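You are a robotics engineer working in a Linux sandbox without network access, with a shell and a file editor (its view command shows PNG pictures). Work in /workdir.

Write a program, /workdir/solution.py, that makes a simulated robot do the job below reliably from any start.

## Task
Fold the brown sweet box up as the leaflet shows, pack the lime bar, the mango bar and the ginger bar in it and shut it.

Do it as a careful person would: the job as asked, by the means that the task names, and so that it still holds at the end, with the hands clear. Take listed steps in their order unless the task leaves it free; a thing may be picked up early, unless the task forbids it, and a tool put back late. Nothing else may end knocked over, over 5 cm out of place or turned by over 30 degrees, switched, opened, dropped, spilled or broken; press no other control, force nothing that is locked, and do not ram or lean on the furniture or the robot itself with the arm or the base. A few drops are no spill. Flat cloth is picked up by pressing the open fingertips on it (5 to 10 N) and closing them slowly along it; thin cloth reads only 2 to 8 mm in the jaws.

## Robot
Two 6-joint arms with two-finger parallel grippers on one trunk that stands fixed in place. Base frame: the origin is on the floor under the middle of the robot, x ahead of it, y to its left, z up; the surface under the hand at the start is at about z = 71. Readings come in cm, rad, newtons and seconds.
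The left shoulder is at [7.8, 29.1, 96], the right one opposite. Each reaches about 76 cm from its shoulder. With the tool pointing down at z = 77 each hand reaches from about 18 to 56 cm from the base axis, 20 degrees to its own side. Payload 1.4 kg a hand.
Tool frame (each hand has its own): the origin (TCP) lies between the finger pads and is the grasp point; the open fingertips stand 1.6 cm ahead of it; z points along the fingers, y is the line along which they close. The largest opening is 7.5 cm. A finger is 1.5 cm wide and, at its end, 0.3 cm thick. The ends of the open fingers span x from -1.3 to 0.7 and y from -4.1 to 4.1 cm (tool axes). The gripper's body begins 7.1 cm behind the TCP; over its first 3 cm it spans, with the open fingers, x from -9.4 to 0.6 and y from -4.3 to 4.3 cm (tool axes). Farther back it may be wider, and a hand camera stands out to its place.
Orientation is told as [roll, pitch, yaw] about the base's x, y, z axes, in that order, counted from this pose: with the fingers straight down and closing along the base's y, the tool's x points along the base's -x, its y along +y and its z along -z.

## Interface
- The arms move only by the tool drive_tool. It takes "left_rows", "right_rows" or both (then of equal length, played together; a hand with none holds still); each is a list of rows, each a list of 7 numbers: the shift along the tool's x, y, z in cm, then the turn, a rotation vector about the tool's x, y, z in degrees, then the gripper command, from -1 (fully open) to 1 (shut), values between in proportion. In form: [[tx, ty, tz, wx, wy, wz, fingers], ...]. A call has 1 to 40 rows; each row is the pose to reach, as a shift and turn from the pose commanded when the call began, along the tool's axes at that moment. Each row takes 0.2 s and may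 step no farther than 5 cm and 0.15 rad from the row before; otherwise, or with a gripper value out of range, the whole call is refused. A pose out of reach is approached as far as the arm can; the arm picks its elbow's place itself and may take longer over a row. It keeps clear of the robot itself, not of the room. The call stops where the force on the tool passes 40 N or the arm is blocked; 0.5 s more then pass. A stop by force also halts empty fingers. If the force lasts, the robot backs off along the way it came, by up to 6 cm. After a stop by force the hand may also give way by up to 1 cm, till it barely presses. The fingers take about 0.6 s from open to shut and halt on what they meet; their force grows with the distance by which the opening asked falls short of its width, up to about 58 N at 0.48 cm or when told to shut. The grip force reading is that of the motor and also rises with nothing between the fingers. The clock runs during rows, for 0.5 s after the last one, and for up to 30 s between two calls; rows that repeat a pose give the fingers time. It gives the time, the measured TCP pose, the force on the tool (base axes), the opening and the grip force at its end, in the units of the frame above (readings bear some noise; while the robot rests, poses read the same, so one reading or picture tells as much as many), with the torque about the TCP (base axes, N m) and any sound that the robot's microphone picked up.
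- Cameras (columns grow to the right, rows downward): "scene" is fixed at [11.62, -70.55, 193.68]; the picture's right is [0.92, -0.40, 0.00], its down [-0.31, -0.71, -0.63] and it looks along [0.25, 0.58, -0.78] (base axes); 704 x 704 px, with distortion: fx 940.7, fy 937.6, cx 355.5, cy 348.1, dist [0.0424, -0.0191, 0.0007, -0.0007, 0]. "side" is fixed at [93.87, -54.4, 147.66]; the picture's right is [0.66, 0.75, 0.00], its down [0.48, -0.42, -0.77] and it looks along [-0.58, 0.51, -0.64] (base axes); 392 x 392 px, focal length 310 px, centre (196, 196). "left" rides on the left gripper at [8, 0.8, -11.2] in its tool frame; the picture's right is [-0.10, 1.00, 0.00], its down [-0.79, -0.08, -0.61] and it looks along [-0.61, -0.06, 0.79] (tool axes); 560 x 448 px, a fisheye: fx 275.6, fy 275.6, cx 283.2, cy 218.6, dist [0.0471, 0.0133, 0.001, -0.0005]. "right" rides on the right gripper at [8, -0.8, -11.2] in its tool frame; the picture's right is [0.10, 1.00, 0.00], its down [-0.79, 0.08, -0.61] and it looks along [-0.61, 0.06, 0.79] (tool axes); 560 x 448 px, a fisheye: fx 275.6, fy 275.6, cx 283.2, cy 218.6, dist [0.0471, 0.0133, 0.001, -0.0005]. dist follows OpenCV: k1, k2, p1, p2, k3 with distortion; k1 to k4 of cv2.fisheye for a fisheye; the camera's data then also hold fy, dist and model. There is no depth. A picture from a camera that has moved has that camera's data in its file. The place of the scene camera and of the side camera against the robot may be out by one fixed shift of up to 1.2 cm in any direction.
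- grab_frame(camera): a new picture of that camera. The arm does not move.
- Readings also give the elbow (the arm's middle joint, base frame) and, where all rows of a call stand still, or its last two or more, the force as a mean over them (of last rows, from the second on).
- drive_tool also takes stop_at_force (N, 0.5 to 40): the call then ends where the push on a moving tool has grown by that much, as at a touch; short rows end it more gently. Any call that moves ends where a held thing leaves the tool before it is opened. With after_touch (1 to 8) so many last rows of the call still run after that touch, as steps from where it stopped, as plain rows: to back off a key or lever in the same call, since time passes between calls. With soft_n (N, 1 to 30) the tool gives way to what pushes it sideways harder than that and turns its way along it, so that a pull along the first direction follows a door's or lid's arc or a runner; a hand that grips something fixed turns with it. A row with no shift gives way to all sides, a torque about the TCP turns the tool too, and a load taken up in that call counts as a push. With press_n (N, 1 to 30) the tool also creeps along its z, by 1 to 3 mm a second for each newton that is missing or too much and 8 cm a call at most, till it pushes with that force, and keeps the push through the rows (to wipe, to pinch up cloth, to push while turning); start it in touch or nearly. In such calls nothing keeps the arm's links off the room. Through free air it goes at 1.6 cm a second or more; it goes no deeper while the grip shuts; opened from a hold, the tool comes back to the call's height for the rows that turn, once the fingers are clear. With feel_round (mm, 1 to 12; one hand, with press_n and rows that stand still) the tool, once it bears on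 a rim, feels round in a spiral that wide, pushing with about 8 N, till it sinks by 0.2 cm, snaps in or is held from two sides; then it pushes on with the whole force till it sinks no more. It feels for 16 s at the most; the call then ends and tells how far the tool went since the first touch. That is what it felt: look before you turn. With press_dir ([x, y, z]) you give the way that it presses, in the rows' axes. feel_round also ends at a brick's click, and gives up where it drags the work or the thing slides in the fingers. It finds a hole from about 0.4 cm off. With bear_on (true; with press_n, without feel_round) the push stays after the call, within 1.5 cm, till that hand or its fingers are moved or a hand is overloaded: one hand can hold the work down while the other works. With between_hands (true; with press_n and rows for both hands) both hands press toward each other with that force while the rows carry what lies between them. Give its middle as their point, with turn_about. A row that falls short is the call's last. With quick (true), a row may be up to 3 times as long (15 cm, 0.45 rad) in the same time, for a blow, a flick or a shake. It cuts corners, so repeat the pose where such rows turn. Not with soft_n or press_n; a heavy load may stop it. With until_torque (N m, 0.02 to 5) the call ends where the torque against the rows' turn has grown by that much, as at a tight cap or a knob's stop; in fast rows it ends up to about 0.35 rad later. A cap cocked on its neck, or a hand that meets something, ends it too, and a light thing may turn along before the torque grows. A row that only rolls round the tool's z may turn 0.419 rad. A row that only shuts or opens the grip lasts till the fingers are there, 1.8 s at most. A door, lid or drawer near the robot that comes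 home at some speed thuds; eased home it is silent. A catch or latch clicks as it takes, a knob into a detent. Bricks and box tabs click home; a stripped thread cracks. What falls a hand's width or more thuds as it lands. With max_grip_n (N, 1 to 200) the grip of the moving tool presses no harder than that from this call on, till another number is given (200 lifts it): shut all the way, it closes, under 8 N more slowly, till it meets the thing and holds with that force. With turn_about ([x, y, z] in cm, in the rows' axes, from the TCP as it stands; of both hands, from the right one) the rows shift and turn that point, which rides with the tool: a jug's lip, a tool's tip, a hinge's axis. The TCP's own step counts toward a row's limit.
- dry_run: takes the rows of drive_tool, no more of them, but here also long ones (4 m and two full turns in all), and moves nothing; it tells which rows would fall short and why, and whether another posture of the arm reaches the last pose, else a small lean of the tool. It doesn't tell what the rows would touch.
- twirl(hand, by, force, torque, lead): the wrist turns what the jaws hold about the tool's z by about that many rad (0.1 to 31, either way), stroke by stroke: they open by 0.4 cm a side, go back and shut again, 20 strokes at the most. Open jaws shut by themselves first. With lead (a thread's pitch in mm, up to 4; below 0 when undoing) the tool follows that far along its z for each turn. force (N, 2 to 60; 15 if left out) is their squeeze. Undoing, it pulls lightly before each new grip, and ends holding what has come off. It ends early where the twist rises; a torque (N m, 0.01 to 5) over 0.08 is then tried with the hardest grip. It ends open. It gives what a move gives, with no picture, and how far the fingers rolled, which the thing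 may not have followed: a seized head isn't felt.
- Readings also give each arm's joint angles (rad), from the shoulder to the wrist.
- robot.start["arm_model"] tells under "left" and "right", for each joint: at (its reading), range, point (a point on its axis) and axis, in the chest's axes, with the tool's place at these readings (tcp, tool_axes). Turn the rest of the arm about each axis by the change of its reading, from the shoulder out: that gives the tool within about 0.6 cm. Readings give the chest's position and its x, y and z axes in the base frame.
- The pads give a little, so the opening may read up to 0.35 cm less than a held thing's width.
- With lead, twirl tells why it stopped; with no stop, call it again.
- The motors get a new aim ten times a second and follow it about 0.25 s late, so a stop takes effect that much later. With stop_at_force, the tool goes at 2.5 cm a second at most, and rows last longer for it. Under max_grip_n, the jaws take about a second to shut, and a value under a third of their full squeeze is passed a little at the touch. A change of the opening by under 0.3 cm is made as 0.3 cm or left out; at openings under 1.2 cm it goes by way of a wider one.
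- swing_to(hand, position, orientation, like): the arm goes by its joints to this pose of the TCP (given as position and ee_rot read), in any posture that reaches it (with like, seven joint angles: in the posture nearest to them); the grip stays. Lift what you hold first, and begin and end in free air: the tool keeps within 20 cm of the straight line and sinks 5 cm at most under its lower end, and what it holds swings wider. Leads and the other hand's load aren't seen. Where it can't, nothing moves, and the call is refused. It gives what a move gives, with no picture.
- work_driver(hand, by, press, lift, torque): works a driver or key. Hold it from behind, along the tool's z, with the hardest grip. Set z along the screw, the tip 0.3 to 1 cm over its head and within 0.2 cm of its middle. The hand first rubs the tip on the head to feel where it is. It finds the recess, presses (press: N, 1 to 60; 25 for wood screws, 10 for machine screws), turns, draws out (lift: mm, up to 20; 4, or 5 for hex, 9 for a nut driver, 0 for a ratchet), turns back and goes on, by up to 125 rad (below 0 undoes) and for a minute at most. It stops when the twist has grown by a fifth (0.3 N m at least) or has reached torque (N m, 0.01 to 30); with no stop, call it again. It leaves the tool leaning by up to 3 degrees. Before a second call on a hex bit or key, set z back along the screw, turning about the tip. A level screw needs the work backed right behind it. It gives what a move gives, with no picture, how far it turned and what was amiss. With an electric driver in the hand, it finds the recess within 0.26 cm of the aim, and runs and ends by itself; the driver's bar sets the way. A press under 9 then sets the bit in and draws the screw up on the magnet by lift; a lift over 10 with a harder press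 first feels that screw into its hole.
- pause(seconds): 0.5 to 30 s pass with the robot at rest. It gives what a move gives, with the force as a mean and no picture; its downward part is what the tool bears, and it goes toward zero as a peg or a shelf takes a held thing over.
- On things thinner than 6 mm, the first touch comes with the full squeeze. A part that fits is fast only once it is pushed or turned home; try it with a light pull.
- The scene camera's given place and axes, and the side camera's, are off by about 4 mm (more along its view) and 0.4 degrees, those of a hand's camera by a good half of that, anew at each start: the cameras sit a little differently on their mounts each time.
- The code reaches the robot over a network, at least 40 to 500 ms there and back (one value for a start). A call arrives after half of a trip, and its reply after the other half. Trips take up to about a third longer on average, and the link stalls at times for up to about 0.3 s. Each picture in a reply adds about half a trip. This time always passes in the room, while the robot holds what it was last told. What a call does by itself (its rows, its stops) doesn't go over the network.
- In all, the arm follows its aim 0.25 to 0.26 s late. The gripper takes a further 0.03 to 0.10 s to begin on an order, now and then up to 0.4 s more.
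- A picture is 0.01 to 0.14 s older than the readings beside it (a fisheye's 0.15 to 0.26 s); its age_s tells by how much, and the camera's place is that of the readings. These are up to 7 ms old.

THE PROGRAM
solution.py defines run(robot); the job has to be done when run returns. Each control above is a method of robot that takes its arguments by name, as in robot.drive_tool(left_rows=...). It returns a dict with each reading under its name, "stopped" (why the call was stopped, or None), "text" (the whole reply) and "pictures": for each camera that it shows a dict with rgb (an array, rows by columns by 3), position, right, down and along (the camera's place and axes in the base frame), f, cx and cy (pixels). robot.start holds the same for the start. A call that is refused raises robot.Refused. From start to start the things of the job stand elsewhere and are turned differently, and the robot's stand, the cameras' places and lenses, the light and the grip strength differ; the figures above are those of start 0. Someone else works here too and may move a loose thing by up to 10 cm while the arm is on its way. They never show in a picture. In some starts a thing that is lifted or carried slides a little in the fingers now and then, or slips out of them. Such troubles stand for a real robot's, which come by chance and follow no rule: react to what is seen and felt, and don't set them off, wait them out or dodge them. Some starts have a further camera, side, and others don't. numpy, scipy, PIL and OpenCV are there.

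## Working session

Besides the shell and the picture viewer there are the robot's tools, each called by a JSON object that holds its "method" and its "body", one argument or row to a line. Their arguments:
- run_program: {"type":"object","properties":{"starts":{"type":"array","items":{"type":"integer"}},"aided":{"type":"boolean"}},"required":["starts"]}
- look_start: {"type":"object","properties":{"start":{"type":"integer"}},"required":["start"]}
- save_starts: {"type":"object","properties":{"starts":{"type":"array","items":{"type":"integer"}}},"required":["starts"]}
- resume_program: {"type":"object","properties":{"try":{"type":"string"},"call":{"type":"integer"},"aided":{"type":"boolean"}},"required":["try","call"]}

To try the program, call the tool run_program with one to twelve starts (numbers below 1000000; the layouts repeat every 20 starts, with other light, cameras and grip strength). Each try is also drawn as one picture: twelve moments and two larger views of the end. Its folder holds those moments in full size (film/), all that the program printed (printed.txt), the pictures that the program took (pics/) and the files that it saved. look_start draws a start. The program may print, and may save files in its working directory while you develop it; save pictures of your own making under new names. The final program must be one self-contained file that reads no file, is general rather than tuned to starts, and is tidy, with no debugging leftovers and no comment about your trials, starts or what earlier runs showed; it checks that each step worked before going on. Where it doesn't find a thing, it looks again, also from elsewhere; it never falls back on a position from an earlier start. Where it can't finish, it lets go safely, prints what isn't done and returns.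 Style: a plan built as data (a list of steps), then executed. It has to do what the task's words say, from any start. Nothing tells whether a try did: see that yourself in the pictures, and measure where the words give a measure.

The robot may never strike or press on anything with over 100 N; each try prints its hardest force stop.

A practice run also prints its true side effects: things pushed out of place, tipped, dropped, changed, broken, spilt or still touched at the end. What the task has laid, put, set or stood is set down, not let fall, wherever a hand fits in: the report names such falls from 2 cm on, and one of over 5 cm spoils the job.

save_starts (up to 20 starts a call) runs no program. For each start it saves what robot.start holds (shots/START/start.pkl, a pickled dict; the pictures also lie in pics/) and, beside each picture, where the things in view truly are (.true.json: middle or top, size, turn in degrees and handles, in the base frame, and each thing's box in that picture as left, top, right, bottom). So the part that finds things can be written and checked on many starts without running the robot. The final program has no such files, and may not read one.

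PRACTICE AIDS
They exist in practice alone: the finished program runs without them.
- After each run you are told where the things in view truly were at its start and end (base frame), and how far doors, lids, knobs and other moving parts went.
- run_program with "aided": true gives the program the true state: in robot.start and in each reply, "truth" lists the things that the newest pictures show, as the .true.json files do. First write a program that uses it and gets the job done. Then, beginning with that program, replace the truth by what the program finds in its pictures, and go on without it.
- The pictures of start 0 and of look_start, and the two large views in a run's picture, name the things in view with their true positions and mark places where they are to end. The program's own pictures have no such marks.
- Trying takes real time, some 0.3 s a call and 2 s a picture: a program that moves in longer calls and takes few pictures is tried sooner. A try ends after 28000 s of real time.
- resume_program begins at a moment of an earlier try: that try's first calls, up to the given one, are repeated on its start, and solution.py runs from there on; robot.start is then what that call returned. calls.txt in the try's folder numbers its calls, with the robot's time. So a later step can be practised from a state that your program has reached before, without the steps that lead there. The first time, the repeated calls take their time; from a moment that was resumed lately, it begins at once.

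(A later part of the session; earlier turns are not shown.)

{"method": "run_program", "body": {
  "starts": [20,22,23,24,26,29,31,39,25,33,36,28],
  "aided": true
}}

```text
start 20: the program ran to its end; ended at 2637 s after 1250 calls; force stops 1, the hardest at 40 N; side effects: none; picture: runs/081_start20/film.png
truly, at the start (base frame, cm): brown sweet box middle [49.3, 15.8, 73.1], turned 12.0 degrees; lime bar middle [41.6, -11.0, 74.7], turned -95.0 degrees; brown sweet box inside top [49.3, 16.0, 73.3], turned 12.0 degrees; mango bar middle [49.6, -11.7, 74.7], turned -95.0 degrees; ginger bar middle [57.6, -12.4, 74.7], turned -95.0 degrees; brown sweet box left side middle [39.0, 13.7, 73.1], turned to -0.0 degrees (shut 90.0, open 0.0); brown sweet box left back ear middle [37.1, 23.0, 73.1], turned to 0.0 degrees (shut 90.0, open 0.0); wooden tray middle [28.0, -41.5, 74.1], turned 0.0 degrees; brown sweet box left front ear middle [41.0, 4.2, 73.1], turned to -0.0 degrees (shut 90.0, open 0.0); brown sweet box back wall middle [47.4, 25.2, 73.1], turned to -0.0 degrees (shut 90.0, open 0.0); brown sweet box left lid wing middle [36.3, 32.4, 73.1], turned to 0.0 degrees (shut 90.0, open 0.0); brown sweet box front wall middle [51.2, 6.5, 73.1], turned to -0.0 degrees (shut 90.0, open 0.0); brown sweet box lid middle [45.6, 34.0, 73.1], turned to 0.0 degrees (shut 90.0, open 0.0); brown sweet box wall top middle [51.8, 3.9, 73.1], turned to -0.0 degrees (shut 90.0, open 0.0); brown sweet box inner wall middle [52.3, 1.3, 73.1], turned to 0.0 degrees (shut 90.0, open 0.0); brown sweet box right side middle [59.6, 17.9, 73.1], turned to -0.0 degrees (shut 90.0, open 0.0)
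truly, at the end (base frame, cm): brown sweet box middle [42.1, 9.9, 73.1], turned -13.0 degrees; lime bar middle [46.3, 9.3, 74.1], turned -104.0 degrees; brown sweet box inside top [42.1, 10.1, 73.3], turned -13.0 degrees; mango bar middle [41.9, 10.2, 74.1], turned -103.0 degrees; ginger bar middle [37.6, 11.4, 74.1], turned -101.0 degrees; wooden tray middle [28.0, -41.5, 74.1], turned 0.0 degrees; brown sweet box left back ear middle [38.2, 17.8, 75.5], turned to 89.4 degrees (shut 90.0, open 0.0); brown sweet box back wall middle [43.7, 17.0, 75.5], turned to 87.5 degrees (shut 90.0, open 0.0); brown sweet box left lid wing middle [34.9, 12.0, 75.8], turned to 96.1 degrees (shut 90.0, open 0.0); brown sweet box left side middle [34.1, 11.7, 75.5], turned to 89.6 degrees (shut 90.0, open 0.0); brown sweet box lid middle [42.2, 10.6, 77.6], turned to 94.8 degrees (shut 90.0, open 0.0); brown sweet box right back ear middle [49.0, 15.3, 75.5], turned to 89.5 degrees (shut 90.0, open 0.0); brown sweet box left front ear middle [35.4, 4.4, 75.5], turned to 89.6 degrees (shut 90.0, open 0.0); sweets board middle [49.6, -11.7, 73.4], turned -95.0 degrees; brown sweet box wall top middle [40.6, 3.2, 77.9], turned to 83.4 degrees (shut 90.0, open 0.0); brown sweet box lid flap middle [40.7, 4.0, 75.4], turned to 84.8 degrees (shut 90.0, open 0.0)
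truly, parts that move: brown sweet box left side turns from 90 (shut) to 0 (open) degrees: -0 at the start, -0 to 149.9 on the way, 89.6 at the end; brown sweet box left back ear turns from 90 (shut) to 0 (open) degrees: 0 at the start, -40.9 to 145.2 on the way, 89.4 at the end; brown sweet box left front ear turns from 90 (shut) to 0 (open) degrees: -0 at the start, -41 to 152.3 on the way, 89.6 at the end; brown sweet box back wall turns from 90 (shut) to 0 (open) degrees: -0 at the start, -0.8 to 90.6 on the way, 87.5 at the end; brown sweet box left lid wing turns from 90 (shut) to 0 (open) degrees: 0 at the start, 0 to 163.4 on the way, 96.1 at the end; brown sweet box front wall turns from 90 (shut) to 0 (open) degrees: -0 at the start, -0.1 to 91.3 on the way, 89.4 at the end; brown sweet box lid turns from 90 (shut) to 0 (open) degrees: 0 at the start, -2 to 94.8 on the way, 94.8 at the end; brown sweet box wall top turns from 90 (shut) to 0 (open) degrees: -0 at the start, -0.2 to 85.1 on the way, 83.4 at the end
real s 4061 cpu 146

start 22: the program ran to its end; ended at 517 s after 255 calls; force stops 0; side effects: none; picture: runs/081_start22/film.png
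truly, at the start (base frame, cm): brown sweet box middle [47.3, 19.5, 73.1], turned 3.0 degrees; lime bar middle [43.4, -10.3, 74.7], turned -103.0 degrees; brown sweet box inside top [47.2, 19.7, 73.3], turned 3.0 degrees; mango bar middle [51.2, -12.2, 74.7], turned -103.0 degrees; ginger bar middle [59.0, -14.0, 74.7], turned -103.0 degrees; wooden tray middle [28.0, -41.5, 74.1], turned 0.0 degrees; brown sweet box left side middle [36.7, 19.0, 73.1], turned to -0.0 degrees (shut 90.0, open 0.0); brown sweet box left front ear middle [37.2, 9.3, 73.1], turned to -0.0 degrees (shut 90.0, open 0.0); brown sweet box left back ear middle [36.3, 28.5, 73.1], turned to 0.0 degrees (shut 90.0, open 0.0); brown sweet box front wall middle [47.7, 10.0, 73.1], turned to -0.0 degrees (shut 90.0, open 0.0); brown sweet box left lid wing middle [36.9, 37.9, 73.1], turned to 0.0 degrees (shut 90.0, open 0.0); brown sweet box back wall middle [46.8, 29.0, 73.1], turned to -0.0 degrees (shut 90.0, open 0.0); brown sweet box wall top middle [47.8, 7.3, 73.1], turned to -0.0 degrees (shut 90.0, open 0.0); brown sweet box inner wall middle [48.0, 4.7, 73.1], turned to 0.0 degrees (shut 90.0, open 0.0); brown sweet box lid middle [46.4, 38.0, 73.1], turned to 0.0 degrees (shut 90.0, open 0.0); brown sweet box right side middle [57.8, 20.0, 73.1], turned to -0.0 degrees (shut 90.0, open 0.0)
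truly, at the end (base frame, cm): brown sweet box middle [40.3, 17.4, 73.2], turned -10.0 degrees; lime bar middle [43.4, -10.3, 74.7], turned -103.0 degrees; brown sweet box inside top [40.3, 17.6, 73.3], turned -10.0 degrees; mango bar middle [51.2, -12.2, 74.7], turned -103.0 degrees; ginger bar middle [59.0, -14.0, 74.7], turned -103.0 degrees; brown sweet box left lid wing middle [34.3, 37.6, 73.2], turned to 0.0 degrees (shut 90.0, open 0.0); wooden tray middle [28.0, -41.5, 74.1], turned 0.0 degrees; brown sweet box left back ear middle [33.6, 28.3, 75.5], turned to -0.3 degrees (shut 90.0, open 0.0); brown sweet box lid middle [43.6, 35.7, 73.2], turned to 0.1 degrees (shut 90.0, open 0.0); brown sweet box lid flap middle [45.1, 44.1, 73.2], turned to 0.0 degrees (shut 90.0, open 0.0); brown sweet box left side middle [31.9, 18.9, 75.5], turned to 81.3 degrees (shut 90.0, open 0.0); brown sweet box back wall middle [42.0, 26.8, 73.2], turned to -0.2 degrees (shut 90.0, open 0.0); brown sweet box right lid wing middle [53.0, 34.2, 73.2], turned to 0.0 degrees (shut 90.0, open 0.0); brown sweet box right back ear middle [52.3, 24.9, 73.2], turned to 0.1 degrees (shut 90.0, open 0.0); brown sweet box left front ear middle [30.2, 9.4, 75.5], turned to -0.2 degrees (shut 90.0, open 0.0); brown sweet box right side middle [50.6, 15.5, 73.2], turned to 0.1 degrees (shut 90.0, open 0.0)
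truly, parts that move: brown sweet box left side turns from 90 (shut) to 0 (open) degrees: -0 at the start, -0 to 137.9 on the way, 81.3 at the end; brown sweet box left front ear turns from 90 (shut) to 0 (open) degrees: -0 at the start, -7 to -0 on the way, -0.2 at the end; brown sweet box left back ear turns from 90 (shut) to 0 (open) degrees: 0 at the start, -7 to 0 on the way, -0.3 at the end; brown sweet box front wall turns from 90 (shut) to 0 (open) degrees: -0 at the start, -0 to 1 on the way, 0.2 at the end; brown sweet box left lid wing turns from 90 (shut) to 0 (open) degrees: 0 at the start, 0 to 0 on the way, 0 at the end; brown sweet box back wall turns from 90 (shut) to 0 (open) degrees: -0 at the start, -0.2 to 0.1 on the way, -0.2 at the end; brown sweet box wall top turns from 90 (shut) to 0 (open) degrees: -0 at the start, -0 to -0 on the way, -0 at the end; brown sweet box inner wall turns from 90 (shut) to 0 (open) degrees: 0 at the start, 0 to 0 on the way, -0 at the end
real s 689 cpu 62

start 23: the program ran to its end; ended at 2080 s after 1108 calls; force stops 0; side effects: none; picture: runs/081_start23/film.png
truly, at the start (base frame, cm): brown sweet box middle [45.2, 17.2, 73.1], turned -30.0 degrees; lime bar middle [44.4, -10.8, 74.7], turned -101.0 degrees; brown sweet box inside top [45.3, 17.3, 73.3], turned -30.0 degrees; mango bar middle [52.3, -12.3, 74.7], turned -101.0 degrees; ginger bar middle [60.1, -13.8, 74.7], turned -101.0 degrees; wooden tray middle [28.0, -41.5, 74.1], turned 0.0 degrees; brown sweet box left front ear middle [31.2, 13.9, 73.1], turned to -0.0 degrees (shut 90.0, open 0.0); brown sweet box left side middle [36.0, 22.4, 73.1], turned to -0.0 degrees (shut 90.0, open 0.0); brown sweet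 box front wall middle [40.5, 8.9, 73.1], turned to -0.0 degrees (shut 90.0, open 0.0); brown sweet box wall top middle [39.2, 6.6, 73.1], turned to -0.0 degrees (shut 90.0, open 0.0); brown sweet box inner wall middle [37.8, 4.3, 73.1], turned to 0.0 degrees (shut 90.0, open 0.0); brown sweet box left back ear middle [40.7, 30.6, 73.1], turned to 0.0 degrees (shut 90.0, open 0.0); brown sweet box right front ear middle [49.5, 3.5, 73.1], turned to -0.0 degrees (shut 90.0, open 0.0); brown sweet box back wall middle [49.9, 25.5, 73.1], turned to -0.0 degrees (shut 90.0, open 0.0); brown sweet box right side middle [54.3, 12.0, 73.1], turned to -0.0 degrees (shut 90.0, open 0.0); brown sweet box right back ear middle [59.0, 20.3, 73.1], turned to 0.0 degrees (shut 90.0, open 0.0)
truly, at the end (base frame, cm): brown sweet box middle [42.2, 9.7, 73.1], turned -14.0 degrees; lime bar middle [46.7, 8.9, 74.1], turned -105.0 degrees; brown sweet box inside top [42.2, 9.9, 73.3], turned -14.0 degrees; mango bar middle [42.8, 10.2, 74.1], turned -102.0 degrees; ginger bar middle [38.2, 11.3, 74.1], turned -104.0 degrees; wooden tray middle [28.0, -41.5, 74.1], turned 0.0 degrees; brown sweet box left back ear middle [38.5, 17.7, 75.5], turned to 89.4 degrees (shut 90.0, open 0.0); brown sweet box back wall middle [44.0, 16.8, 75.5], turned to 87.5 degrees (shut 90.0, open 0.0); brown sweet box left lid wing middle [35.0, 12.0, 75.8], turned to 95.4 degrees (shut 90.0, open 0.0); brown sweet box left side middle [34.3, 11.7, 75.5], turned to 89.6 degrees (shut 90.0, open 0.0); brown sweet box lid middle [42.4, 10.4, 77.6], turned to 94.7 degrees (shut 90.0, open 0.0); brown sweet box right back ear middle [49.2, 15.0, 75.5], turned to 89.5 degrees (shut 90.0, open 0.0); brown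 sweet box left front ear middle [35.4, 4.4, 75.5], turned to 89.6 degrees (shut 90.0, open 0.0); brown sweet box wall top middle [40.5, 3.1, 77.9], turned to 81.0 degrees (shut 90.0, open 0.0); brown sweet box right lid wing middle [49.8, 8.3, 75.8], turned to 90.1 degrees (shut 90.0, open 0.0); brown sweet box lid flap middle [40.7, 3.9, 75.4], turned to 84.7 degrees (shut 90.0, open 0.0)
truly, parts that move: brown sweet box left front ear turns from 90 (shut) to 0 (open) degrees: -0 at the start, -35.6 to 151.7 on the way, 89.6 at the end; brown sweet box left side turns from 90 (shut) to 0 (open) degrees: -0 at the start, -0 to 148.7 on the way, 89.6 at the end; brown sweet box front wall turns from 90 (shut) to 0 (open) degrees: -0 at the start, -0.2 to 90.6 on the way, 89.5 at the end; brown sweet box wall top turns from 90 (shut) to 0 (open) degrees: -0 at the start, -0.2 to 82.5 on the way, 81 at the end; brown sweet box inner wall turns from 90 (shut) to 0 (open) degrees: 0 at the start, 0 to 143.5 on the way, 98.3 at the end; brown sweet box left back ear turns from 90 (shut) to 0 (open) degrees: 0 at the start, -35.6 to 149.5 on the way, 89.4 at the end; brown sweet box right front ear turns from 90 (shut) to 0 (open) degrees: -0 at the start, -6.1 to 144.8 on the way, 89.6 at the end; brown sweet box back wall turns from 90 (shut) to 0 (open) degrees: -0 at the start, -1.6 to 90.6 on the way, 87.5 at the end
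real s 3536 cpu 141

start 24: the program ran to its end; ended at 2104 s after 1132 calls; force stops 1, the hardest at 40 N; side effects: none; picture: runs/081_start24/film.png
truly, at the start (base frame, cm): brown sweet box middle [49.6, 17.6, 73.1], turned 24.0 degrees; lime bar middle [43.4, -11.4, 74.7], turned -87.0 degrees; brown sweet box inside top [49.6, 17.7, 73.3], turned 24.0 degrees; mango bar middle [51.4, -11.0, 74.7], turned -87.0 degrees; ginger bar middle [59.4, -10.5, 74.7], turned -87.0 degrees; brown sweet box left side middle [40.0, 13.4, 73.1], turned to -0.0 degrees (shut 90.0, open 0.0); brown sweet box left back ear middle [36.2, 22.1, 73.1], turned to 0.0 degrees (shut 90.0, open 0.0); brown sweet box left front ear middle [43.9, 4.4, 73.1], turned to -0.0 degrees (shut 90.0, open 0.0); sweets board middle [51.4, -11.0, 73.4], turned -87.0 degrees; brown sweet box left lid wing middle [33.4, 31.0, 73.1], turned to 0.0 degrees (shut 90.0, open 0.0); brown sweet box back wall middle [45.8, 26.3, 73.1], turned to -0.0 degrees (shut 90.0, open 0.0); brown sweet box front wall middle [53.5, 8.8, 73.1], turned to -0.0 degrees (shut 90.0, open 0.0); wooden tray middle [28.0, -41.5, 74.1], turned 0.0 degrees; brown sweet box wall top middle [54.5, 6.4, 73.1], turned to -0.0 degrees (shut 90.0, open 0.0); brown sweet box inner wall middle [55.6, 3.9, 73.1], turned to 0.0 degrees (shut 90.0, open 0.0); brown sweet box lid middle [42.2, 34.6, 73.1], turned to 0.0 degrees (shut 90.0, open 0.0)
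truly, at the end (base frame, cm): brown sweet box middle [42.7, 9.3, 73.1], turned -14.0 degrees; lime bar middle [47.4, 8.5, 74.1], turned -104.0 degrees; brown sweet box inside top [42.7, 9.5, 73.3], turned -14.0 degrees; mango bar middle [43.1, 9.4, 74.1], turned -104.0 degrees; ginger bar middle [38.4, 10.5, 74.1], turned -104.0 degrees; wooden tray middle [28.0, -41.5, 74.1], turned 0.0 degrees; brown sweet box left back ear middle [39.0, 17.3, 75.5], turned to 89.4 degrees (shut 90.0, open 0.0); brown sweet box back wall middle [44.4, 16.4, 75.5], turned to 87.5 degrees (shut 90.0, open 0.0); brown sweet box left lid wing middle [35.5, 11.6, 75.8], turned to 97.1 degrees (shut 90.0, open 0.0); brown sweet box left side middle [34.8, 11.3, 75.5], turned to 89.6 degrees (shut 90.0, open 0.0); brown sweet box lid middle [42.9, 10.0, 77.6], turned to 94.8 degrees (shut 90.0, open 0.0); brown sweet box right back ear middle [49.7, 14.6, 75.5], turned to 89.5 degrees (shut 90.0, open 0.0); brown sweet box left front ear middle [35.9, 3.9, 75.5], turned to 89.6 degrees (shut 90.0, open 0.0); brown sweet box wall top middle [41.0, 2.7, 77.9], turned to 83.9 degrees (shut 90.0, open 0.0); brown sweet box right lid wing middle [50.2, 7.9, 75.8], turned to 93.9 degrees (shut 90.0, open 0.0); brown sweet box lid flap middle [41.2, 3.4, 75.4], turned to 84.5 degrees (shut 90.0, open 0.0)
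truly, parts that move: brown sweet box left side turns from 90 (shut) to 0 (open) degrees: -0 at the start, -0 to 150 on the way, 89.6 at the end; brown sweet box left back ear turns from 90 (shut) to 0 (open) degrees: 0 at the start, -41.7 to 146.7 on the way, 89.4 at the end; brown sweet box left front ear turns from 90 (shut) to 0 (open) degrees: -0 at the start, -41.8 to 143.9 on the way, 89.6 at the end; brown sweet box left lid wing turns from 90 (shut) to 0 (open) degrees: 0 at the start, 0 to 167.5 on the way, 97.1 at the end; brown sweet box back wall turns from 90 (shut) to 0 (open) degrees: -0 at the start, -0.7 to 90.6 on the way, 87.5 at the end; brown sweet box front wall turns from 90 (shut) to 0 (open) degrees: -0 at the start, -0.1 to 90.8 on the way, 89.4 at the end; brown sweet box wall top turns from 90 (shut) to 0 (open) degrees: -0 at the start, -0 to 85.8 on the way, 83.9 at the end; brown sweet box inner wall turns from 90 (shut) to 0 (open) degrees: 0 at the start, 0 to 140 on the way, 95.5 at the end
real s 3459 cpu 155

start 26: the program ran to its end; ended at 2106 s after 1101 calls; force stops 0; side effects: none; picture: runs/081_start26/film.png
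truly, at the start (base frame, cm): brown sweet box middle [44.9, 15.9, 73.1], turned -26.0 degrees; lime bar middle [44.0, -10.8, 74.7], turned -97.0 degrees; brown sweet box inside top [45.0, 16.1, 73.3], turned -26.0 degrees; mango bar middle [52.0, -11.7, 74.7], turned -97.0 degrees; ginger bar middle [59.9, -12.7, 74.7], turned -97.0 degrees; brown sweet box left side middle [35.4, 20.5, 73.1], turned to -0.0 degrees (shut 90.0, open 0.0); brown sweet box left front ear middle [31.2, 11.7, 73.1], turned to -0.0 degrees (shut 90.0, open 0.0); brown sweet box front wall middle [40.7, 7.3, 73.1], turned to -0.0 degrees (shut 90.0, open 0.0); brown sweet box left back ear middle [39.5, 29.0, 73.1], turned to 0.0 degrees (shut 90.0, open 0.0); brown sweet box wall top middle [39.6, 4.9, 73.1], turned to -0.0 degrees (shut 90.0, open 0.0); brown sweet box back wall middle [49.0, 24.5, 73.1], turned to -0.0 degrees (shut 90.0, open 0.0); brown sweet box inner wall middle [38.4, 2.5, 73.1], turned to 0.0 degrees (shut 90.0, open 0.0); wooden tray middle [28.0, -41.5, 74.1], turned 0.0 degrees; brown sweet box right side middle [54.4, 11.4, 73.1], turned to -0.0 degrees (shut 90.0, open 0.0); brown sweet box right front ear middle [50.1, 2.6, 73.1], turned to -0.0 degrees (shut 90.0, open 0.0); brown sweet box left lid wing middle [44.5, 37.0, 73.1], turned to 0.0 degrees (shut 90.0, open 0.0)
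truly, at the end (base frame, cm): brown sweet box middle [42.5, 10.2, 73.1], turned -12.0 degrees; lime bar middle [46.9, 9.7, 74.1], turned -103.0 degrees; brown sweet box inside top [42.5, 10.3, 73.3], turned -12.0 degrees; mango bar middle [42.5, 10.5, 74.1], turned -102.0 degrees; ginger bar middle [38.1, 11.9, 74.1], turned -102.0 degrees; wooden tray middle [28.0, -41.5, 74.1], turned 0.0 degrees; brown sweet box left back ear middle [38.5, 18.0, 75.5], turned to 89.4 degrees (shut 90.0, open 0.0); brown sweet box back wall middle [44.0, 17.3, 75.5], turned to 87.5 degrees (shut 90.0, open 0.0); brown sweet box left lid wing middle [35.2, 12.2, 75.8], turned to 94.4 degrees (shut 90.0, open 0.0); brown sweet box left side middle [34.5, 11.8, 75.5], turned to 89.6 degrees (shut 90.0, open 0.0); brown sweet box lid middle [42.6, 10.9, 77.6], turned to 94.7 degrees (shut 90.0, open 0.0); brown sweet box right back ear middle [49.3, 15.8, 75.5], turned to 89.5 degrees (shut 90.0, open 0.0); brown sweet box left front ear middle [36.0, 4.5, 75.5], turned to 89.6 degrees (shut 90.0, open 0.0); brown sweet box wall top middle [41.1, 3.5, 77.9], turned to 80.5 degrees (shut 90.0, open 0.0); brown sweet box right lid wing middle [49.9, 9.1, 75.8], turned to 96.8 degrees (shut 90.0, open 0.0); brown sweet box lid flap middle [41.3, 4.3, 75.4], turned to 84.9 degrees (shut 90.0, open 0.0)
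truly, parts that move: brown sweet box left side turns from 90 (shut) to 0 (open) degrees: -0 at the start, -0 to 153.1 on the way, 89.6 at the end; brown sweet box left front ear turns from 90 (shut) to 0 (open) degrees: -0 at the start, -53.3 to 152.2 on the way, 89.6 at the end; brown sweet box front wall turns from 90 (shut) to 0 (open) degrees: -0 at the start, -0.2 to 90.6 on the way, 89.5 at the end; brown sweet box left back ear turns from 90 (shut) to 0 (open) degrees: 0 at the start, -53.3 to 145.6 on the way, 89.4 at the end; brown sweet box wall top turns from 90 (shut) to 0 (open) degrees: -0 at the start, -0.5 to 82.5 on the way, 80.5 at the end; brown sweet box back wall turns from 90 (shut) to 0 (open) degrees: -0 at the start, -1.3 to 90.6 on the way, 87.5 at the end; brown sweet box inner wall turns from 90 (shut) to 0 (open) degrees: 0 at the start, 0 to 143 on the way, 98.6 at the end; brown sweet box right side turns from 90 (shut) to 0 (open) degrees: -0 at the start, -0 to 135.6 on the way, 89.6 at the end
real s 3554 cpu 157

start 29: the program ran to its end; ended at 2402 s after 1231 calls; force stops 5, the hardest at 40 N; side effects: none; picture: runs/081_start29/film.png
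truly, at the start (base frame, cm): brown sweet box middle [46.9, 17.2, 73.1], turned -24.0 degrees; lime bar middle [45.7, -11.0, 74.7], turned -93.0 degrees; brown sweet box inside top [47.0, 17.4, 73.3], turned -24.0 degrees; mango bar middle [53.7, -11.4, 74.7], turned -93.0 degrees; ginger bar middle [61.7, -11.9, 74.7], turned -93.0 degrees; wooden tray middle [28.0, -41.5, 74.1], turned 0.0 degrees; brown sweet box left front ear middle [33.4, 12.5, 73.1], turned to -0.0 degrees (shut 90.0, open 0.0); brown sweet box left side middle [37.3, 21.4, 73.1], turned to -0.0 degrees (shut 90.0, open 0.0); brown sweet box front wall middle [43.1, 8.5, 73.1], turned to -0.0 degrees (shut 90.0, open 0.0); brown sweet box wall top middle [42.1, 6.0, 73.1], turned to -0.0 degrees (shut 90.0, open 0.0); brown sweet box inner wall middle [41.0, 3.6, 73.1], turned to 0.0 degrees (shut 90.0, open 0.0); brown sweet box left back ear middle [41.1, 30.1, 73.1], turned to 0.0 degrees (shut 90.0, open 0.0); brown sweet box back wall middle [50.8, 26.0, 73.1], turned to -0.0 degrees (shut 90.0, open 0.0); brown sweet box right front ear middle [52.7, 4.1, 73.1], turned to -0.0 degrees (shut 90.0, open 0.0); brown sweet box right side middle [56.6, 13.0, 73.1], turned to -0.0 degrees (shut 90.0, open 0.0); brown sweet box left lid wing middle [45.8, 38.3, 73.1], turned to 0.0 degrees (shut 90.0, open 0.0)
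truly, at the end (base frame, cm): brown sweet box middle [43.2, 10.5, 73.1], turned -10.0 degrees; lime bar middle [47.9, 10.1, 74.1], turned -100.0 degrees; brown sweet box inside top [43.2, 10.7, 73.3], turned -10.0 degrees; ginger bar middle [38.8, 11.2, 74.1], turned -100.0 degrees; wooden tray middle [28.0, -41.5, 74.1], turned 0.0 degrees; brown sweet box left back ear middle [38.9, 18.2, 75.5], turned to 89.4 degrees (shut 90.0, open 0.0); brown sweet box back wall middle [44.4, 17.7, 75.5], turned to 87.4 degrees (shut 90.0, open 0.0); brown sweet box left lid wing middle [35.8, 12.2, 75.8], turned to 93.3 degrees (shut 90.0, open 0.0); brown sweet box left side middle [35.2, 11.9, 75.5], turned to 89.6 degrees (shut 90.0, open 0.0); brown sweet box lid middle [43.3, 11.2, 77.6], turned to 94.7 degrees (shut 90.0, open 0.0); brown sweet box right back ear middle [49.8, 16.3, 75.5], turned to 89.5 degrees (shut 90.0, open 0.0); brown sweet box left front ear middle [36.9, 4.6, 75.5], turned to 89.6 degrees (shut 90.0, open 0.0); brown sweet box wall top middle [42.1, 3.7, 77.9], turned to 79.7 degrees (shut 90.0, open 0.0); brown sweet box right lid wing middle [50.9, 9.7, 75.8], turned to 89.2 degrees (shut 90.0, open 0.0); brown sweet box lid flap middle [42.2, 4.6, 75.4], turned to 84.6 degrees (shut 90.0, open 0.0); brown sweet box inner wall middle [42.1, 4.1, 75.7], turned to 99.6 degrees (shut 90.0, open 0.0)
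truly, parts that move: brown sweet box left front ear turns from 90 (shut) to 0 (open) degrees: -0 at the start, -52.9 to 146.9 on the way, 89.6 at the end; brown sweet box left side turns from 90 (shut) to 0 (open) degrees: -0 at the start, -0 to 152.9 on the way, 89.6 at the end; brown sweet box front wall turns from 90 (shut) to 0 (open) degrees: -0 at the start, -0.1 to 90.6 on the way, 89.5 at the end; brown sweet box wall top turns from 90 (shut) to 0 (open) degrees: -0 at the start, -0 to 81.9 on the way, 79.7 at the end; brown sweet box inner wall turns from 90 (shut) to 0 (open) degrees: 0 at the start, 0 to 145 on the way, 99.6 at the end; brown sweet box left back ear turns from 90 (shut) to 0 (open) degrees: 0 at the start, -52.9 to 148.7 on the way, 89.4 at the end; brown sweet box back wall turns from 90 (shut) to 0 (open) degrees: -0 at the start, -1.3 to 90.6 on the way, 87.4 at the end; brown sweet box right front ear turns from 90 (shut) to 0 (open) degrees: -0 at the start, -6.6 to 147.7 on the way, 89.6 at the end
real s 3837 cpu 160

start 31: the program ran to its end; ended at 2156 s after 1116 calls; force stops 0; side effects: none; picture: runs/081_start31/film.png
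truly, at the start (base frame, cm): brown sweet box middle [48.2, 18.7, 73.1], turned 20.0 degrees; lime bar middle [40.2, -12.5, 74.7], turned -87.0 degrees; brown sweet box inside top [48.1, 18.9, 73.3], turned 20.0 degrees; mango bar middle [48.2, -12.1, 74.7], turned -87.0 degrees; ginger bar middle [56.2, -11.6, 74.7], turned -87.0 degrees; brown sweet box left back ear middle [35.1, 24.0, 73.1], turned to 0.0 degrees (shut 90.0, open 0.0); brown sweet box left side middle [38.3, 15.1, 73.1], turned to -0.0 degrees (shut 90.0, open 0.0); brown sweet box left lid wing middle [32.8, 33.2, 73.1], turned to 0.0 degrees (shut 90.0, open 0.0); wooden tray middle [28.0, -41.5, 74.1], turned 0.0 degrees; brown sweet box back wall middle [44.9, 27.7, 73.1], turned to -0.0 degrees (shut 90.0, open 0.0); brown sweet box lid middle [41.8, 36.1, 73.1], turned to 0.0 degrees (shut 90.0, open 0.0); brown sweet box left front ear middle [41.6, 6.0, 73.1], turned to -0.0 degrees (shut 90.0, open 0.0); brown sweet box front wall middle [51.4, 9.8, 73.1], turned to -0.0 degrees (shut 90.0, open 0.0); brown sweet box lid flap middle [38.9, 44.2, 73.1], turned to 0.0 degrees (shut 90.0, open 0.0); brown sweet box right back ear middle [54.8, 31.2, 73.1], turned to 0.0 degrees (shut 90.0, open 0.0); brown sweet box wall top middle [52.4, 7.2, 73.1], turned to -0.0 degrees (shut 90.0, open 0.0)
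truly, at the end (base frame, cm): brown sweet box middle [42.9, 10.0, 73.1], turned -13.0 degrees; lime bar middle [47.3, 9.2, 74.1], turned -104.0 degrees; brown sweet box inside top [43.0, 10.1, 73.3], turned -13.0 degrees; mango bar middle [43.6, 10.1, 74.1], turned -101.0 degrees; ginger bar middle [38.8, 11.3, 74.1], turned -103.0 degrees; wooden tray middle [28.0, -41.5, 74.1], turned 0.0 degrees; brown sweet box left back ear middle [39.1, 17.9, 75.5], turned to 89.4 degrees (shut 90.0, open 0.0); brown sweet box back wall middle [44.5, 17.0, 75.5], turned to 87.5 degrees (shut 90.0, open 0.0); brown sweet box left lid wing middle [35.7, 12.1, 75.8], turned to 97.2 degrees (shut 90.0, open 0.0); brown sweet box left side middle [35.0, 11.8, 75.5], turned to 89.6 degrees (shut 90.0, open 0.0); brown sweet box lid middle [43.1, 10.7, 77.6], turned to 94.7 degrees (shut 90.0, open 0.0); brown sweet box right back ear middle [49.8, 15.4, 75.5], turned to 89.5 degrees (shut 90.0, open 0.0); sweets board middle [48.2, -12.1, 73.4], turned -87.0 degrees; brown sweet box left front ear middle [36.3, 4.5, 75.5], turned to 89.6 degrees (shut 90.0, open 0.0); brown sweet box wall top middle [41.4, 3.3, 77.9], turned to 80.8 degrees (shut 90.0, open 0.0); brown sweet box lid flap middle [41.6, 4.1, 75.4], turned to 84.9 degrees (shut 90.0, open 0.0)
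truly, parts that move: brown sweet box left back ear turns from 90 (shut) to 0 (open) degrees: 0 at the start, -36.4 to 147.4 on the way, 89.4 at the end; brown sweet box left side turns from 90 (shut) to 0 (open) degrees: -0 at the start, -0 to 148.7 on the way, 89.6 at the end; brown sweet box left lid wing turns from 90 (shut) to 0 (open) degrees: 0 at the start, 0 to 165.9 on the way, 97.2 at the end; brown sweet box back wall turns from 90 (shut) to 0 (open) degrees: -0 at the start, -0.3 to 90.6 on the way, 87.5 at the end; brown sweet box lid turns from 90 (shut) to 0 (open) degrees: 0 at the start, -0.6 to 94.7 on the way, 94.7 at the end; brown sweet box left front ear turns from 90 (shut) to 0 (open) degrees: -0 at the start, -36.5 to 145.8 on the way, 89.6 at the end; brown sweet box front wall turns from 90 (shut) to 0 (open) degrees: -0 at the start, -0.1 to 91 on the way, 89.5 at the end; brown sweet box lid flap turns from 90 (shut) to 0 (open) degrees: 0 at the start, 0 to 108.4 on the way, 84.9 at the end
real s 3564 cpu 168

start 39: the program ran to its end; ended at 2210 s after 1077 calls; force stops 1, the hardest at 40 N; side effects: none; picture: runs/081_start39/film.png
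truly, at the start (base frame, cm): brown sweet box middle [52.3, 15.4, 73.1], turned 12.0 degrees; lime bar middle [43.5, -10.9, 74.7], turned -94.0 degrees; brown sweet box inside top [52.2, 15.6, 73.3], turned 12.0 degrees; mango bar middle [51.5, -11.5, 74.7], turned -94.0 degrees; ginger bar middle [59.5, -12.1, 74.7], turned -94.0 degrees; brown sweet box left side middle [42.0, 13.2, 73.1], turned to -0.0 degrees (shut 90.0, open 0.0); brown sweet box left back ear middle [40.0, 22.5, 73.1], turned to 0.0 degrees (shut 90.0, open 0.0); brown sweet box left front ear middle [44.1, 3.7, 73.1], turned to -0.0 degrees (shut 90.0, open 0.0); brown sweet box left lid wing middle [39.0, 31.8, 73.1], turned to 0.0 degrees (shut 90.0, open 0.0); brown sweet box back wall middle [50.2, 24.7, 73.1], turned to -0.0 degrees (shut 90.0, open 0.0); brown sweet box front wall middle [54.3, 6.1, 73.1], turned to -0.0 degrees (shut 90.0, open 0.0); sweets board middle [51.5, -11.5, 73.4], turned -94.0 degrees; brown sweet box wall top middle [54.9, 3.5, 73.1], turned to -0.0 degrees (shut 90.0, open 0.0); brown sweet box inner wall middle [55.4, 0.9, 73.1], turned to 0.0 degrees (shut 90.0, open 0.0); brown sweet box lid middle [48.3, 33.5, 73.1], turned to 0.0 degrees (shut 90.0, open 0.0); wooden tray middle [28.0, -41.5, 74.1], turned 0.0 degrees
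truly, at the end (base frame, cm): brown sweet box middle [42.7, 9.8, 73.1], turned -12.0 degrees; lime bar middle [47.0, 9.2, 74.1], turned -103.0 degrees; brown sweet box inside top [42.7, 10.0, 73.3], turned -12.0 degrees; mango bar middle [42.8, 10.2, 74.1], turned -102.0 degrees; ginger bar middle [38.3, 11.2, 74.1], turned -102.0 degrees; wooden tray middle [28.0, -41.5, 74.1], turned 0.0 degrees; brown sweet box left back ear middle [38.7, 17.7, 75.5], turned to 89.5 degrees (shut 90.0, open 0.0); brown sweet box back wall middle [44.2, 16.9, 75.5], turned to 87.5 degrees (shut 90.0, open 0.0); brown sweet box left lid wing middle [35.4, 11.8, 75.8], turned to 94.7 degrees (shut 90.0, open 0.0); brown sweet box left side middle [34.7, 11.5, 75.5], turned to 89.6 degrees (shut 90.0, open 0.0); brown sweet box lid middle [42.8, 10.5, 77.6], turned to 94.6 degrees (shut 90.0, open 0.0); brown sweet box right back ear middle [49.5, 15.4, 75.5], turned to 89.5 degrees (shut 90.0, open 0.0); brown sweet box left front ear middle [36.1, 4.2, 75.5], turned to 89.6 degrees (shut 90.0, open 0.0); sweets board middle [51.5, -11.5, 73.4], turned -94.0 degrees; brown sweet box wall top middle [41.3, 3.1, 77.9], turned to 80.0 degrees (shut 90.0, open 0.0); brown sweet box right lid wing middle [50.2, 8.7, 75.8], turned to 94.0 degrees (shut 90.0, open 0.0)
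truly, parts that move: brown sweet box left side turns from 90 (shut) to 0 (open) degrees: -0 at the start, -0 to 148.6 on the way, 89.6 at the end; brown sweet box left back ear turns from 90 (shut) to 0 (open) degrees: 0 at the start, -35.7 to 146.2 on the way, 89.5 at the end; brown sweet box left front ear turns from 90 (shut) to 0 (open) degrees: -0 at the start, -35.8 to 146.6 on the way, 89.6 at the end; brown sweet box left lid wing turns from 90 (shut) to 0 (open) degrees: 0 at the start, 0 to 162.5 on the way, 94.7 at the end; brown sweet box back wall turns from 90 (shut) to 0 (open) degrees: -0 at the start, -1.1 to 90.6 on the way, 87.5 at the end; brown sweet box front wall turns from 90 (shut) to 0 (open) degrees: -0 at the start, -0.2 to 90.8 on the way, 89.5 at the end; brown sweet box wall top turns from 90 (shut) to 0 (open) degrees: -0 at the start, -0.2 to 81.7 on the way, 80 at the end; brown sweet box inner wall turns from 90 (shut) to 0 (open) degrees: 0 at the start, 0 to 143.9 on the way, 99 at the end
real s 3744 cpu 156

start 25: the program ran to its end; ended at 2184 s after 1122 calls; force stops 2, the hardest at 40 N; side effects: none; picture: runs/081_start25/film.png
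truly, at the start (base frame, cm): brown sweet box middle [47.7, 19.6, 73.1], turned -20.0 degrees; lime bar middle [43.9, -11.5, 74.7], turned -91.0 degrees; brown sweet box inside top [47.7, 19.8, 73.3], turned -20.0 degrees; mango bar middle [51.9, -11.6, 74.7], turned -91.0 degrees; ginger bar middle [59.9, -11.7, 74.7], turned -91.0 degrees; brown sweet box left front ear middle [34.5, 14.0, 73.1], turned to -0.0 degrees (shut 90.0, open 0.0); brown sweet box left side middle [37.7, 23.1, 73.1], turned to -0.0 degrees (shut 90.0, open 0.0); wooden tray middle [28.0, -41.5, 74.1], turned 0.0 degrees; brown sweet box front wall middle [44.5, 10.6, 73.1], turned to -0.0 degrees (shut 90.0, open 0.0); brown sweet box wall top middle [43.6, 8.1, 73.1], turned to -0.0 degrees (shut 90.0, open 0.0); brown sweet box inner wall middle [42.7, 5.6, 73.1], turned to 0.0 degrees (shut 90.0, open 0.0); brown sweet box left back ear middle [40.9, 32.1, 73.1], turned to 0.0 degrees (shut 90.0, open 0.0); brown sweet box back wall middle [50.8, 28.6, 73.1], turned to -0.0 degrees (shut 90.0, open 0.0); brown sweet box right front ear middle [54.3, 6.9, 73.1], turned to -0.0 degrees (shut 90.0, open 0.0); brown sweet box right side middle [57.6, 16.1, 73.1], turned to -0.0 degrees (shut 90.0, open 0.0); brown sweet box left lid wing middle [45.0, 40.5, 73.1], turned to 0.0 degrees (shut 90.0, open 0.0)
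truly, at the end (base frame, cm): brown sweet box middle [43.3, 12.9, 73.1], turned -15.0 degrees; lime bar middle [43.9, -11.5, 74.7], turned -91.0 degrees; brown sweet box inside top [43.3, 13.0, 73.3], turned -15.0 degrees; mango bar middle [51.9, -11.6, 74.7], turned -91.0 degrees; ginger bar middle [59.9, -11.7, 74.7], turned -91.0 degrees; brown sweet box left lid wing middle [40.8, 32.0, 77.5], turned to 97.7 degrees (shut 90.0, open 0.0); wooden tray middle [28.0, -41.5, 74.1], turned 0.0 degrees; brown sweet box lid flap middle [50.0, 37.5, 79.5], turned to 33.3 degrees (shut 90.0, open 0.0); brown sweet box lid middle [48.0, 30.4, 75.7], turned to 15.3 degrees (shut 90.0, open 0.0); brown sweet box left back ear middle [39.8, 21.2, 75.5], turned to 83.5 degrees (shut 90.0, open 0.0); brown sweet box left side middle [35.4, 15.0, 75.5], turned to 89.2 degrees (shut 90.0, open 0.0); brown sweet box back wall middle [45.8, 22.1, 73.3], turned to 4.3 degrees (shut 90.0, open 0.0); brown sweet box right lid wing middle [55.3, 28.1, 77.5], turned to 92.9 degrees (shut 90.0, open 0.0); brown sweet box right back ear middle [50.4, 17.9, 75.5], turned to 92.0 degrees (shut 90.0, open 0.0); brown sweet box left front ear middle [36.4, 7.6, 75.5], turned to 89.6 degrees (shut 90.0, open 0.0); brown sweet box wall top middle [41.5, 6.3, 77.9], turned to 83.7 degrees (shut 90.0, open 0.0)
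truly, parts that move: brown sweet box left front ear turns from 90 (shut) to 0 (open) degrees: -0 at the start, -49.8 to 150.2 on the way, 89.6 at the end; brown sweet box left side turns from 90 (shut) to 0 (open) degrees: -0 at the start, -0 to 152.1 on the way, 89.2 at the end; brown sweet box front wall turns from 90 (shut) to 0 (open) degrees: -0 at the start, -0.2 to 90.6 on the way, 89.4 at the end; brown sweet box wall top turns from 90 (shut) to 0 (open) degrees: -0 at the start, -0.2 to 85.7 on the way, 83.7 at the end; brown sweet box inner wall turns from 90 (shut) to 0 (open) degrees: 0 at the start, 0 to 143.6 on the way, 95.3 at the end; brown sweet box left back ear turns from 90 (shut) to 0 (open) degrees: 0 at the start, -49.7 to 144.5 on the way, 83.5 at the end; brown sweet box back wall turns from 90 (shut) to 0 (open) degrees: -0 at the start, -3.4 to 44.3 on the way, 4.3 at the end; brown sweet box right front ear turns from 90 (shut) to 0 (open) degrees: -0 at the start, -5.3 to 145.5 on the way, 89.6 at the end
real s 3511 cpu 130

start 33: the program ran to its end; ended at 2622 s after 1174 calls; force stops 4, the hardest at 40 N; side effects: none; picture: runs/081_start33/film.png
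truly, at the start (base frame, cm): brown sweet box middle [45.6, 13.5, 73.1], turned -21.0 degrees; lime bar middle [45.4, -12.8, 74.7], turned -88.0 degrees; brown sweet box inside top [45.7, 13.7, 73.3], turned -21.0 degrees; mango bar middle [53.4, -12.5, 74.7], turned -88.0 degrees; ginger bar middle [61.4, -12.2, 74.7], turned -88.0 degrees; brown sweet box left front ear middle [32.3, 8.2, 73.1], turned to -0.0 degrees (shut 90.0, open 0.0); brown sweet box left side middle [35.8, 17.3, 73.1], turned to -0.0 degrees (shut 90.0, open 0.0); brown sweet box front wall middle [42.2, 4.6, 73.1], turned to -0.0 degrees (shut 90.0, open 0.0); brown sweet box left back ear middle [39.3, 26.1, 73.1], turned to 0.0 degrees (shut 90.0, open 0.0); brown sweet box wall top middle [41.2, 2.1, 73.1], turned to -0.0 degrees (shut 90.0, open 0.0); brown sweet box inner wall middle [40.3, -0.3, 73.1], turned to 0.0 degrees (shut 90.0, open 0.0); brown sweet box back wall middle [49.1, 22.4, 73.1], turned to -0.0 degrees (shut 90.0, open 0.0); brown sweet box left lid wing middle [43.6, 34.5, 73.1], turned to 0.0 degrees (shut 90.0, open 0.0); brown sweet box right front ear middle [51.9, 0.6, 73.1], turned to -0.0 degrees (shut 90.0, open 0.0); brown sweet box right side middle [55.4, 9.7, 73.1], turned to -0.0 degrees (shut 90.0, open 0.0); sweets board middle [53.4, -12.5, 73.4], turned -88.0 degrees
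truly, at the end (base frame, cm): brown sweet box middle [42.0, 10.1, 73.1], turned -15.0 degrees; lime bar middle [46.6, 9.4, 74.1], turned -105.0 degrees; brown sweet box inside top [42.1, 10.3, 73.3], turned -15.0 degrees; ginger bar middle [37.9, 11.6, 74.1], turned -105.0 degrees; wooden tray middle [28.0, -41.5, 74.1], turned 0.0 degrees; brown sweet box left back ear middle [38.5, 18.1, 75.5], turned to 89.4 degrees (shut 90.0, open 0.0); brown sweet box back wall middle [43.9, 17.1, 75.5], turned to 87.5 degrees (shut 90.0, open 0.0); brown sweet box left lid wing middle [34.8, 12.5, 75.8], turned to 94.2 degrees (shut 90.0, open 0.0); brown sweet box left side middle [34.2, 12.2, 75.5], turned to 89.7 degrees (shut 90.0, open 0.0); brown sweet box lid middle [42.2, 10.8, 77.6], turned to 95.0 degrees (shut 90.0, open 0.0); brown sweet box right back ear middle [49.1, 15.3, 75.5], turned to 89.5 degrees (shut 90.0, open 0.0); brown sweet box left front ear middle [35.2, 4.8, 75.5], turned to 89.6 degrees (shut 90.0, open 0.0); brown sweet box wall top middle [40.3, 3.5, 77.9], turned to 86.5 degrees (shut 90.0, open 0.0); brown sweet box lid flap middle [40.5, 4.3, 75.4], turned to 84.5 degrees (shut 90.0, open 0.0); brown sweet box right lid wing middle [49.5, 8.6, 75.8], turned to 92.2 degrees (shut 90.0, open 0.0); brown sweet box inner wall middle [40.4, 3.8, 75.6], turned to 92.8 degrees (shut 90.0, open 0.0)
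truly, parts that move: brown sweet box left front ear turns from 90 (shut) to 0 (open) degrees: -0 at the start, -36.4 to 151.3 on the way, 89.6 at the end; brown sweet box left side turns from 90 (shut) to 0 (open) degrees: -0 at the start, -0 to 148.7 on the way, 89.7 at the end; brown sweet box front wall turns from 90 (shut) to 0 (open) degrees: -0 at the start, -0.1 to 90.9 on the way, 89.4 at the end; brown sweet box left back ear turns from 90 (shut) to 0 (open) degrees: 0 at the start, -36.4 to 147.2 on the way, 89.4 at the end; brown sweet box wall top turns from 90 (shut) to 0 (open) degrees: -0 at the start, -0.2 to 86.9 on the way, 86.5 at the end; brown sweet box inner wall turns from 90 (shut) to 0 (open) degrees: 0 at the start, 0 to 140.9 on the way, 92.8 at the end; brown sweet box back wall turns from 90 (shut) to 0 (open) degrees: -0 at the start, -1.4 to 90.6 on the way, 87.5 at the end; brown sweet box left lid wing turns from 90 (shut) to 0 (open) degrees: 0 at the start, 0 to 161 on the way, 94.2 at the end
real s 4005 cpu 138

start 36: the program ran to its end; ended at 2740 s after 1222 calls; force stops 5, the hardest at 40 N; side effects: none; picture: runs/081_start36/film.png
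truly, at the start (base frame, cm): brown sweet box middle [46.3, 16.4, 73.1], turned 31.0 degrees; lime bar middle [45.4, -12.5, 74.7], turned -88.0 degrees; brown sweet box inside top [46.2, 16.6, 73.3], turned 31.0 degrees; mango bar middle [53.4, -12.3, 74.7], turned -88.0 degrees; ginger bar middle [61.4, -12.0, 74.7], turned -88.0 degrees; brown sweet box left back ear middle [32.4, 19.2, 73.1], turned to 0.0 degrees (shut 90.0, open 0.0); brown sweet box back wall middle [41.4, 24.6, 73.1], turned to -0.0 degrees (shut 90.0, open 0.0); brown sweet box left side middle [37.2, 11.1, 73.1], turned to 0.0 degrees (shut 90.0, open 0.0); brown sweet box left lid wing middle [28.6, 27.8, 73.1], turned to 0.0 degrees (shut 90.0, open 0.0); brown sweet box lid middle [36.9, 32.4, 73.1], turned to -0.0 degrees (shut 90.0, open 0.0); wooden tray middle [28.0, -41.5, 74.1], turned 0.0 degrees; brown sweet box right back ear middle [50.5, 29.9, 73.1], turned to 0.0 degrees (shut 90.0, open 0.0); brown sweet box left front ear middle [42.2, 2.7, 73.1], turned to -0.0 degrees (shut 90.0, open 0.0); brown sweet box right lid wing middle [44.9, 37.4, 73.1], turned to 0.0 degrees (shut 90.0, open 0.0); brown sweet box right side middle [55.3, 21.8, 73.1], turned to -0.0 degrees (shut 90.0, open 0.0); brown sweet box front wall middle [51.1, 8.2, 73.1], turned to -0.0 degrees (shut 90.0, open 0.0)
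truly, at the end (base frame, cm): brown sweet box middle [41.2, 9.7, 73.1], turned -12.0 degrees; lime bar middle [45.7, 9.2, 74.1], turned -102.0 degrees; brown sweet box inside top [41.3, 9.9, 73.3], turned -12.0 degrees; mango bar middle [41.6, 10.1, 74.1], turned -102.0 degrees; ginger bar middle [37.1, 11.4, 74.1], turned -102.0 degrees; wooden tray middle [28.0, -41.5, 74.1], turned 0.0 degrees; brown sweet box left back ear middle [37.2, 17.5, 75.5], turned to 89.4 degrees (shut 90.0, open 0.0); brown sweet box back wall middle [42.7, 16.8, 75.5], turned to 87.5 degrees (shut 90.0, open 0.0); brown sweet box left lid wing middle [33.9, 11.7, 75.8], turned to 95.6 degrees (shut 90.0, open 0.0); brown sweet box left side middle [33.2, 11.4, 75.5], turned to 90.1 degrees (shut 90.0, open 0.0); brown sweet box lid middle [41.4, 10.4, 77.6], turned to 94.6 degrees (shut 90.0, open 0.0); brown sweet box left front ear middle [34.7, 4.1, 75.5], turned to 89.6 degrees (shut 90.0, open 0.0); brown sweet box wall top middle [39.8, 3.0, 77.9], turned to 82.6 degrees (shut 90.0, open 0.0); brown sweet box right lid wing middle [48.9, 8.6, 75.8], turned to 87.9 degrees (shut 90.0, open 0.0); brown sweet box lid flap middle [40.0, 3.8, 75.5], turned to 85.1 degrees (shut 90.0, open 0.0); brown sweet box right side middle [49.2, 8.1, 75.5], turned to 89.6 degrees (shut 90.0, open 0.0)
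truly, parts that move: brown sweet box left back ear turns from 90 (shut) to 0 (open) degrees: 0 at the start, -27.9 to 148.6 on the way, 89.4 at the end; brown sweet box back wall turns from 90 (shut) to 0 (open) degrees: -0 at the start, -0.3 to 90.6 on the way, 87.5 at the end; brown sweet box left side turns from 90 (shut) to 0 (open) degrees: 0 at the start, 0 to 146.4 on the way, 90.1 at the end; brown sweet box left lid wing turns from 90 (shut) to 0 (open) degrees: 0 at the start, 0 to 161.3 on the way, 95.6 at the end; brown sweet box lid turns from 90 (shut) to 0 (open) degrees: -0 at the start, -0.6 to 94.6 on the way, 94.6 at the end; brown sweet box right back ear turns from 90 (shut) to 0 (open) degrees: 0 at the start, -4.5 to 144.5 on the way, 89.6 at the end; brown sweet box left front ear turns from 90 (shut) to 0 (open) degrees: -0 at the start, -27.9 to 147.5 on the way, 89.6 at the end; brown sweet box right lid wing turns from 90 (shut) to 0 (open) degrees: 0 at the start, 0 to 156.9 on the way, 87.9 at the end
real s 4094 cpu 152

start 28: the program ran to its end; ended at 2245 s after 1082 calls; force stops 0; side effects: none; picture: runs/081_start28/film.png
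truly, at the start (base frame, cm): brown sweet box middle [47.3, 16.3, 73.1], turned 5.0 degrees; lime bar middle [43.4, -11.0, 74.7], turned -88.0 degrees; brown sweet box inside top [47.3, 16.4, 73.3], turned 5.0 degrees; mango bar middle [51.4, -10.7, 74.7], turned -88.0 degrees; ginger bar middle [59.4, -10.4, 74.7], turned -88.0 degrees; brown sweet box left side middle [36.8, 15.3, 73.1], turned to -0.0 degrees (shut 90.0, open 0.0); brown sweet box left front ear middle [37.7, 5.6, 73.1], turned to -0.0 degrees (shut 90.0, open 0.0); brown sweet box left back ear middle [36.0, 24.8, 73.1], turned to 0.0 degrees (shut 90.0, open 0.0); brown sweet box front wall middle [48.1, 6.8, 73.1], turned to -0.0 degrees (shut 90.0, open 0.0); brown sweet box wall top middle [48.4, 4.1, 73.1], turned to -0.0 degrees (shut 90.0, open 0.0); brown sweet box back wall middle [46.5, 25.8, 73.1], turned to -0.0 degrees (shut 90.0, open 0.0); sweets board middle [51.4, -10.7, 73.4], turned -88.0 degrees; brown sweet box inner wall middle [48.6, 1.5, 73.1], turned to 0.0 degrees (shut 90.0, open 0.0); brown sweet box left lid wing middle [36.2, 34.2, 73.1], turned to 0.0 degrees (shut 90.0, open 0.0); brown sweet box lid middle [45.7, 34.7, 73.1], turned to 0.0 degrees (shut 90.0, open 0.0); brown sweet box right side middle [57.8, 17.2, 73.1], turned to -0.0 degrees (shut 90.0, open 0.0)
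truly, at the end (base frame, cm): brown sweet box middle [42.1, 9.6, 73.1], turned -12.0 degrees; lime bar middle [46.5, 9.0, 74.1], turned -102.0 degrees; brown sweet box inside top [42.1, 9.8, 73.3], turned -12.0 degrees; mango bar middle [42.7, 10.0, 74.1], turned -100.0 degrees; ginger bar middle [37.8, 11.0, 74.1], turned -102.0 degrees; wooden tray middle [28.0, -41.5, 74.1], turned 0.0 degrees; brown sweet box left back ear middle [38.2, 17.5, 75.5], turned to 89.4 degrees (shut 90.0, open 0.0); brown sweet box back wall middle [43.7, 16.7, 75.5], turned to 87.5 degrees (shut 90.0, open 0.0); brown sweet box left lid wing middle [34.8, 11.7, 75.8], turned to 94.5 degrees (shut 90.0, open 0.0); brown sweet box left side middle [34.1, 11.3, 75.5], turned to 89.6 degrees (shut 90.0, open 0.0); brown sweet box lid middle [42.3, 10.3, 77.6], turned to 94.7 degrees (shut 90.0, open 0.0); brown sweet box right back ear middle [49.0, 15.1, 75.5], turned to 89.6 degrees (shut 90.0, open 0.0); brown sweet box left front ear middle [35.5, 4.0, 75.5], turned to 89.6 degrees (shut 90.0, open 0.0); brown sweet box wall top middle [40.7, 2.9, 77.9], turned to 80.3 degrees (shut 90.0, open 0.0); sweets board middle [51.4, -10.7, 73.4], turned -88.0 degrees; brown sweet box right lid wing middle [49.7, 8.4, 75.8], turned to 90.8 degrees (shut 90.0, open 0.0)
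truly, parts that move: brown sweet box left side turns from 90 (shut) to 0 (open) degrees: -0 at the start, -0 to 148.6 on the way, 89.6 at the end; brown sweet box left front ear turns from 90 (shut) to 0 (open) degrees: -0 at the start, -35.8 to 146.3 on the way, 89.6 at the end; brown sweet box left back ear turns from 90 (shut) to 0 (open) degrees: 0 at the start, -35.7 to 143.5 on the way, 89.4 at the end; brown sweet box front wall turns from 90 (shut) to 0 (open) degrees: -0 at the start, -0.2 to 90.7 on the way, 89.5 at the end; brown sweet box wall top turns from 90 (shut) to 0 (open) degrees: -0 at the start, -0.3 to 82.3 on the way, 80.3 at the end; brown sweet box back wall turns from 90 (shut) to 0 (open) degrees: -0 at the start, -0.2 to 90.6 on the way, 87.5 at the end; brown sweet box inner wall turns from 90 (shut) to 0 (open) degrees: 0 at the start, 0 to 145.4 on the way, 98.8 at the end; brown sweet box left lid wing turns from 90 (shut) to 0 (open) degrees: 0 at the start, 0 to 161.3 on the way, 94.5 at the end
real s 3754 cpu 138
```

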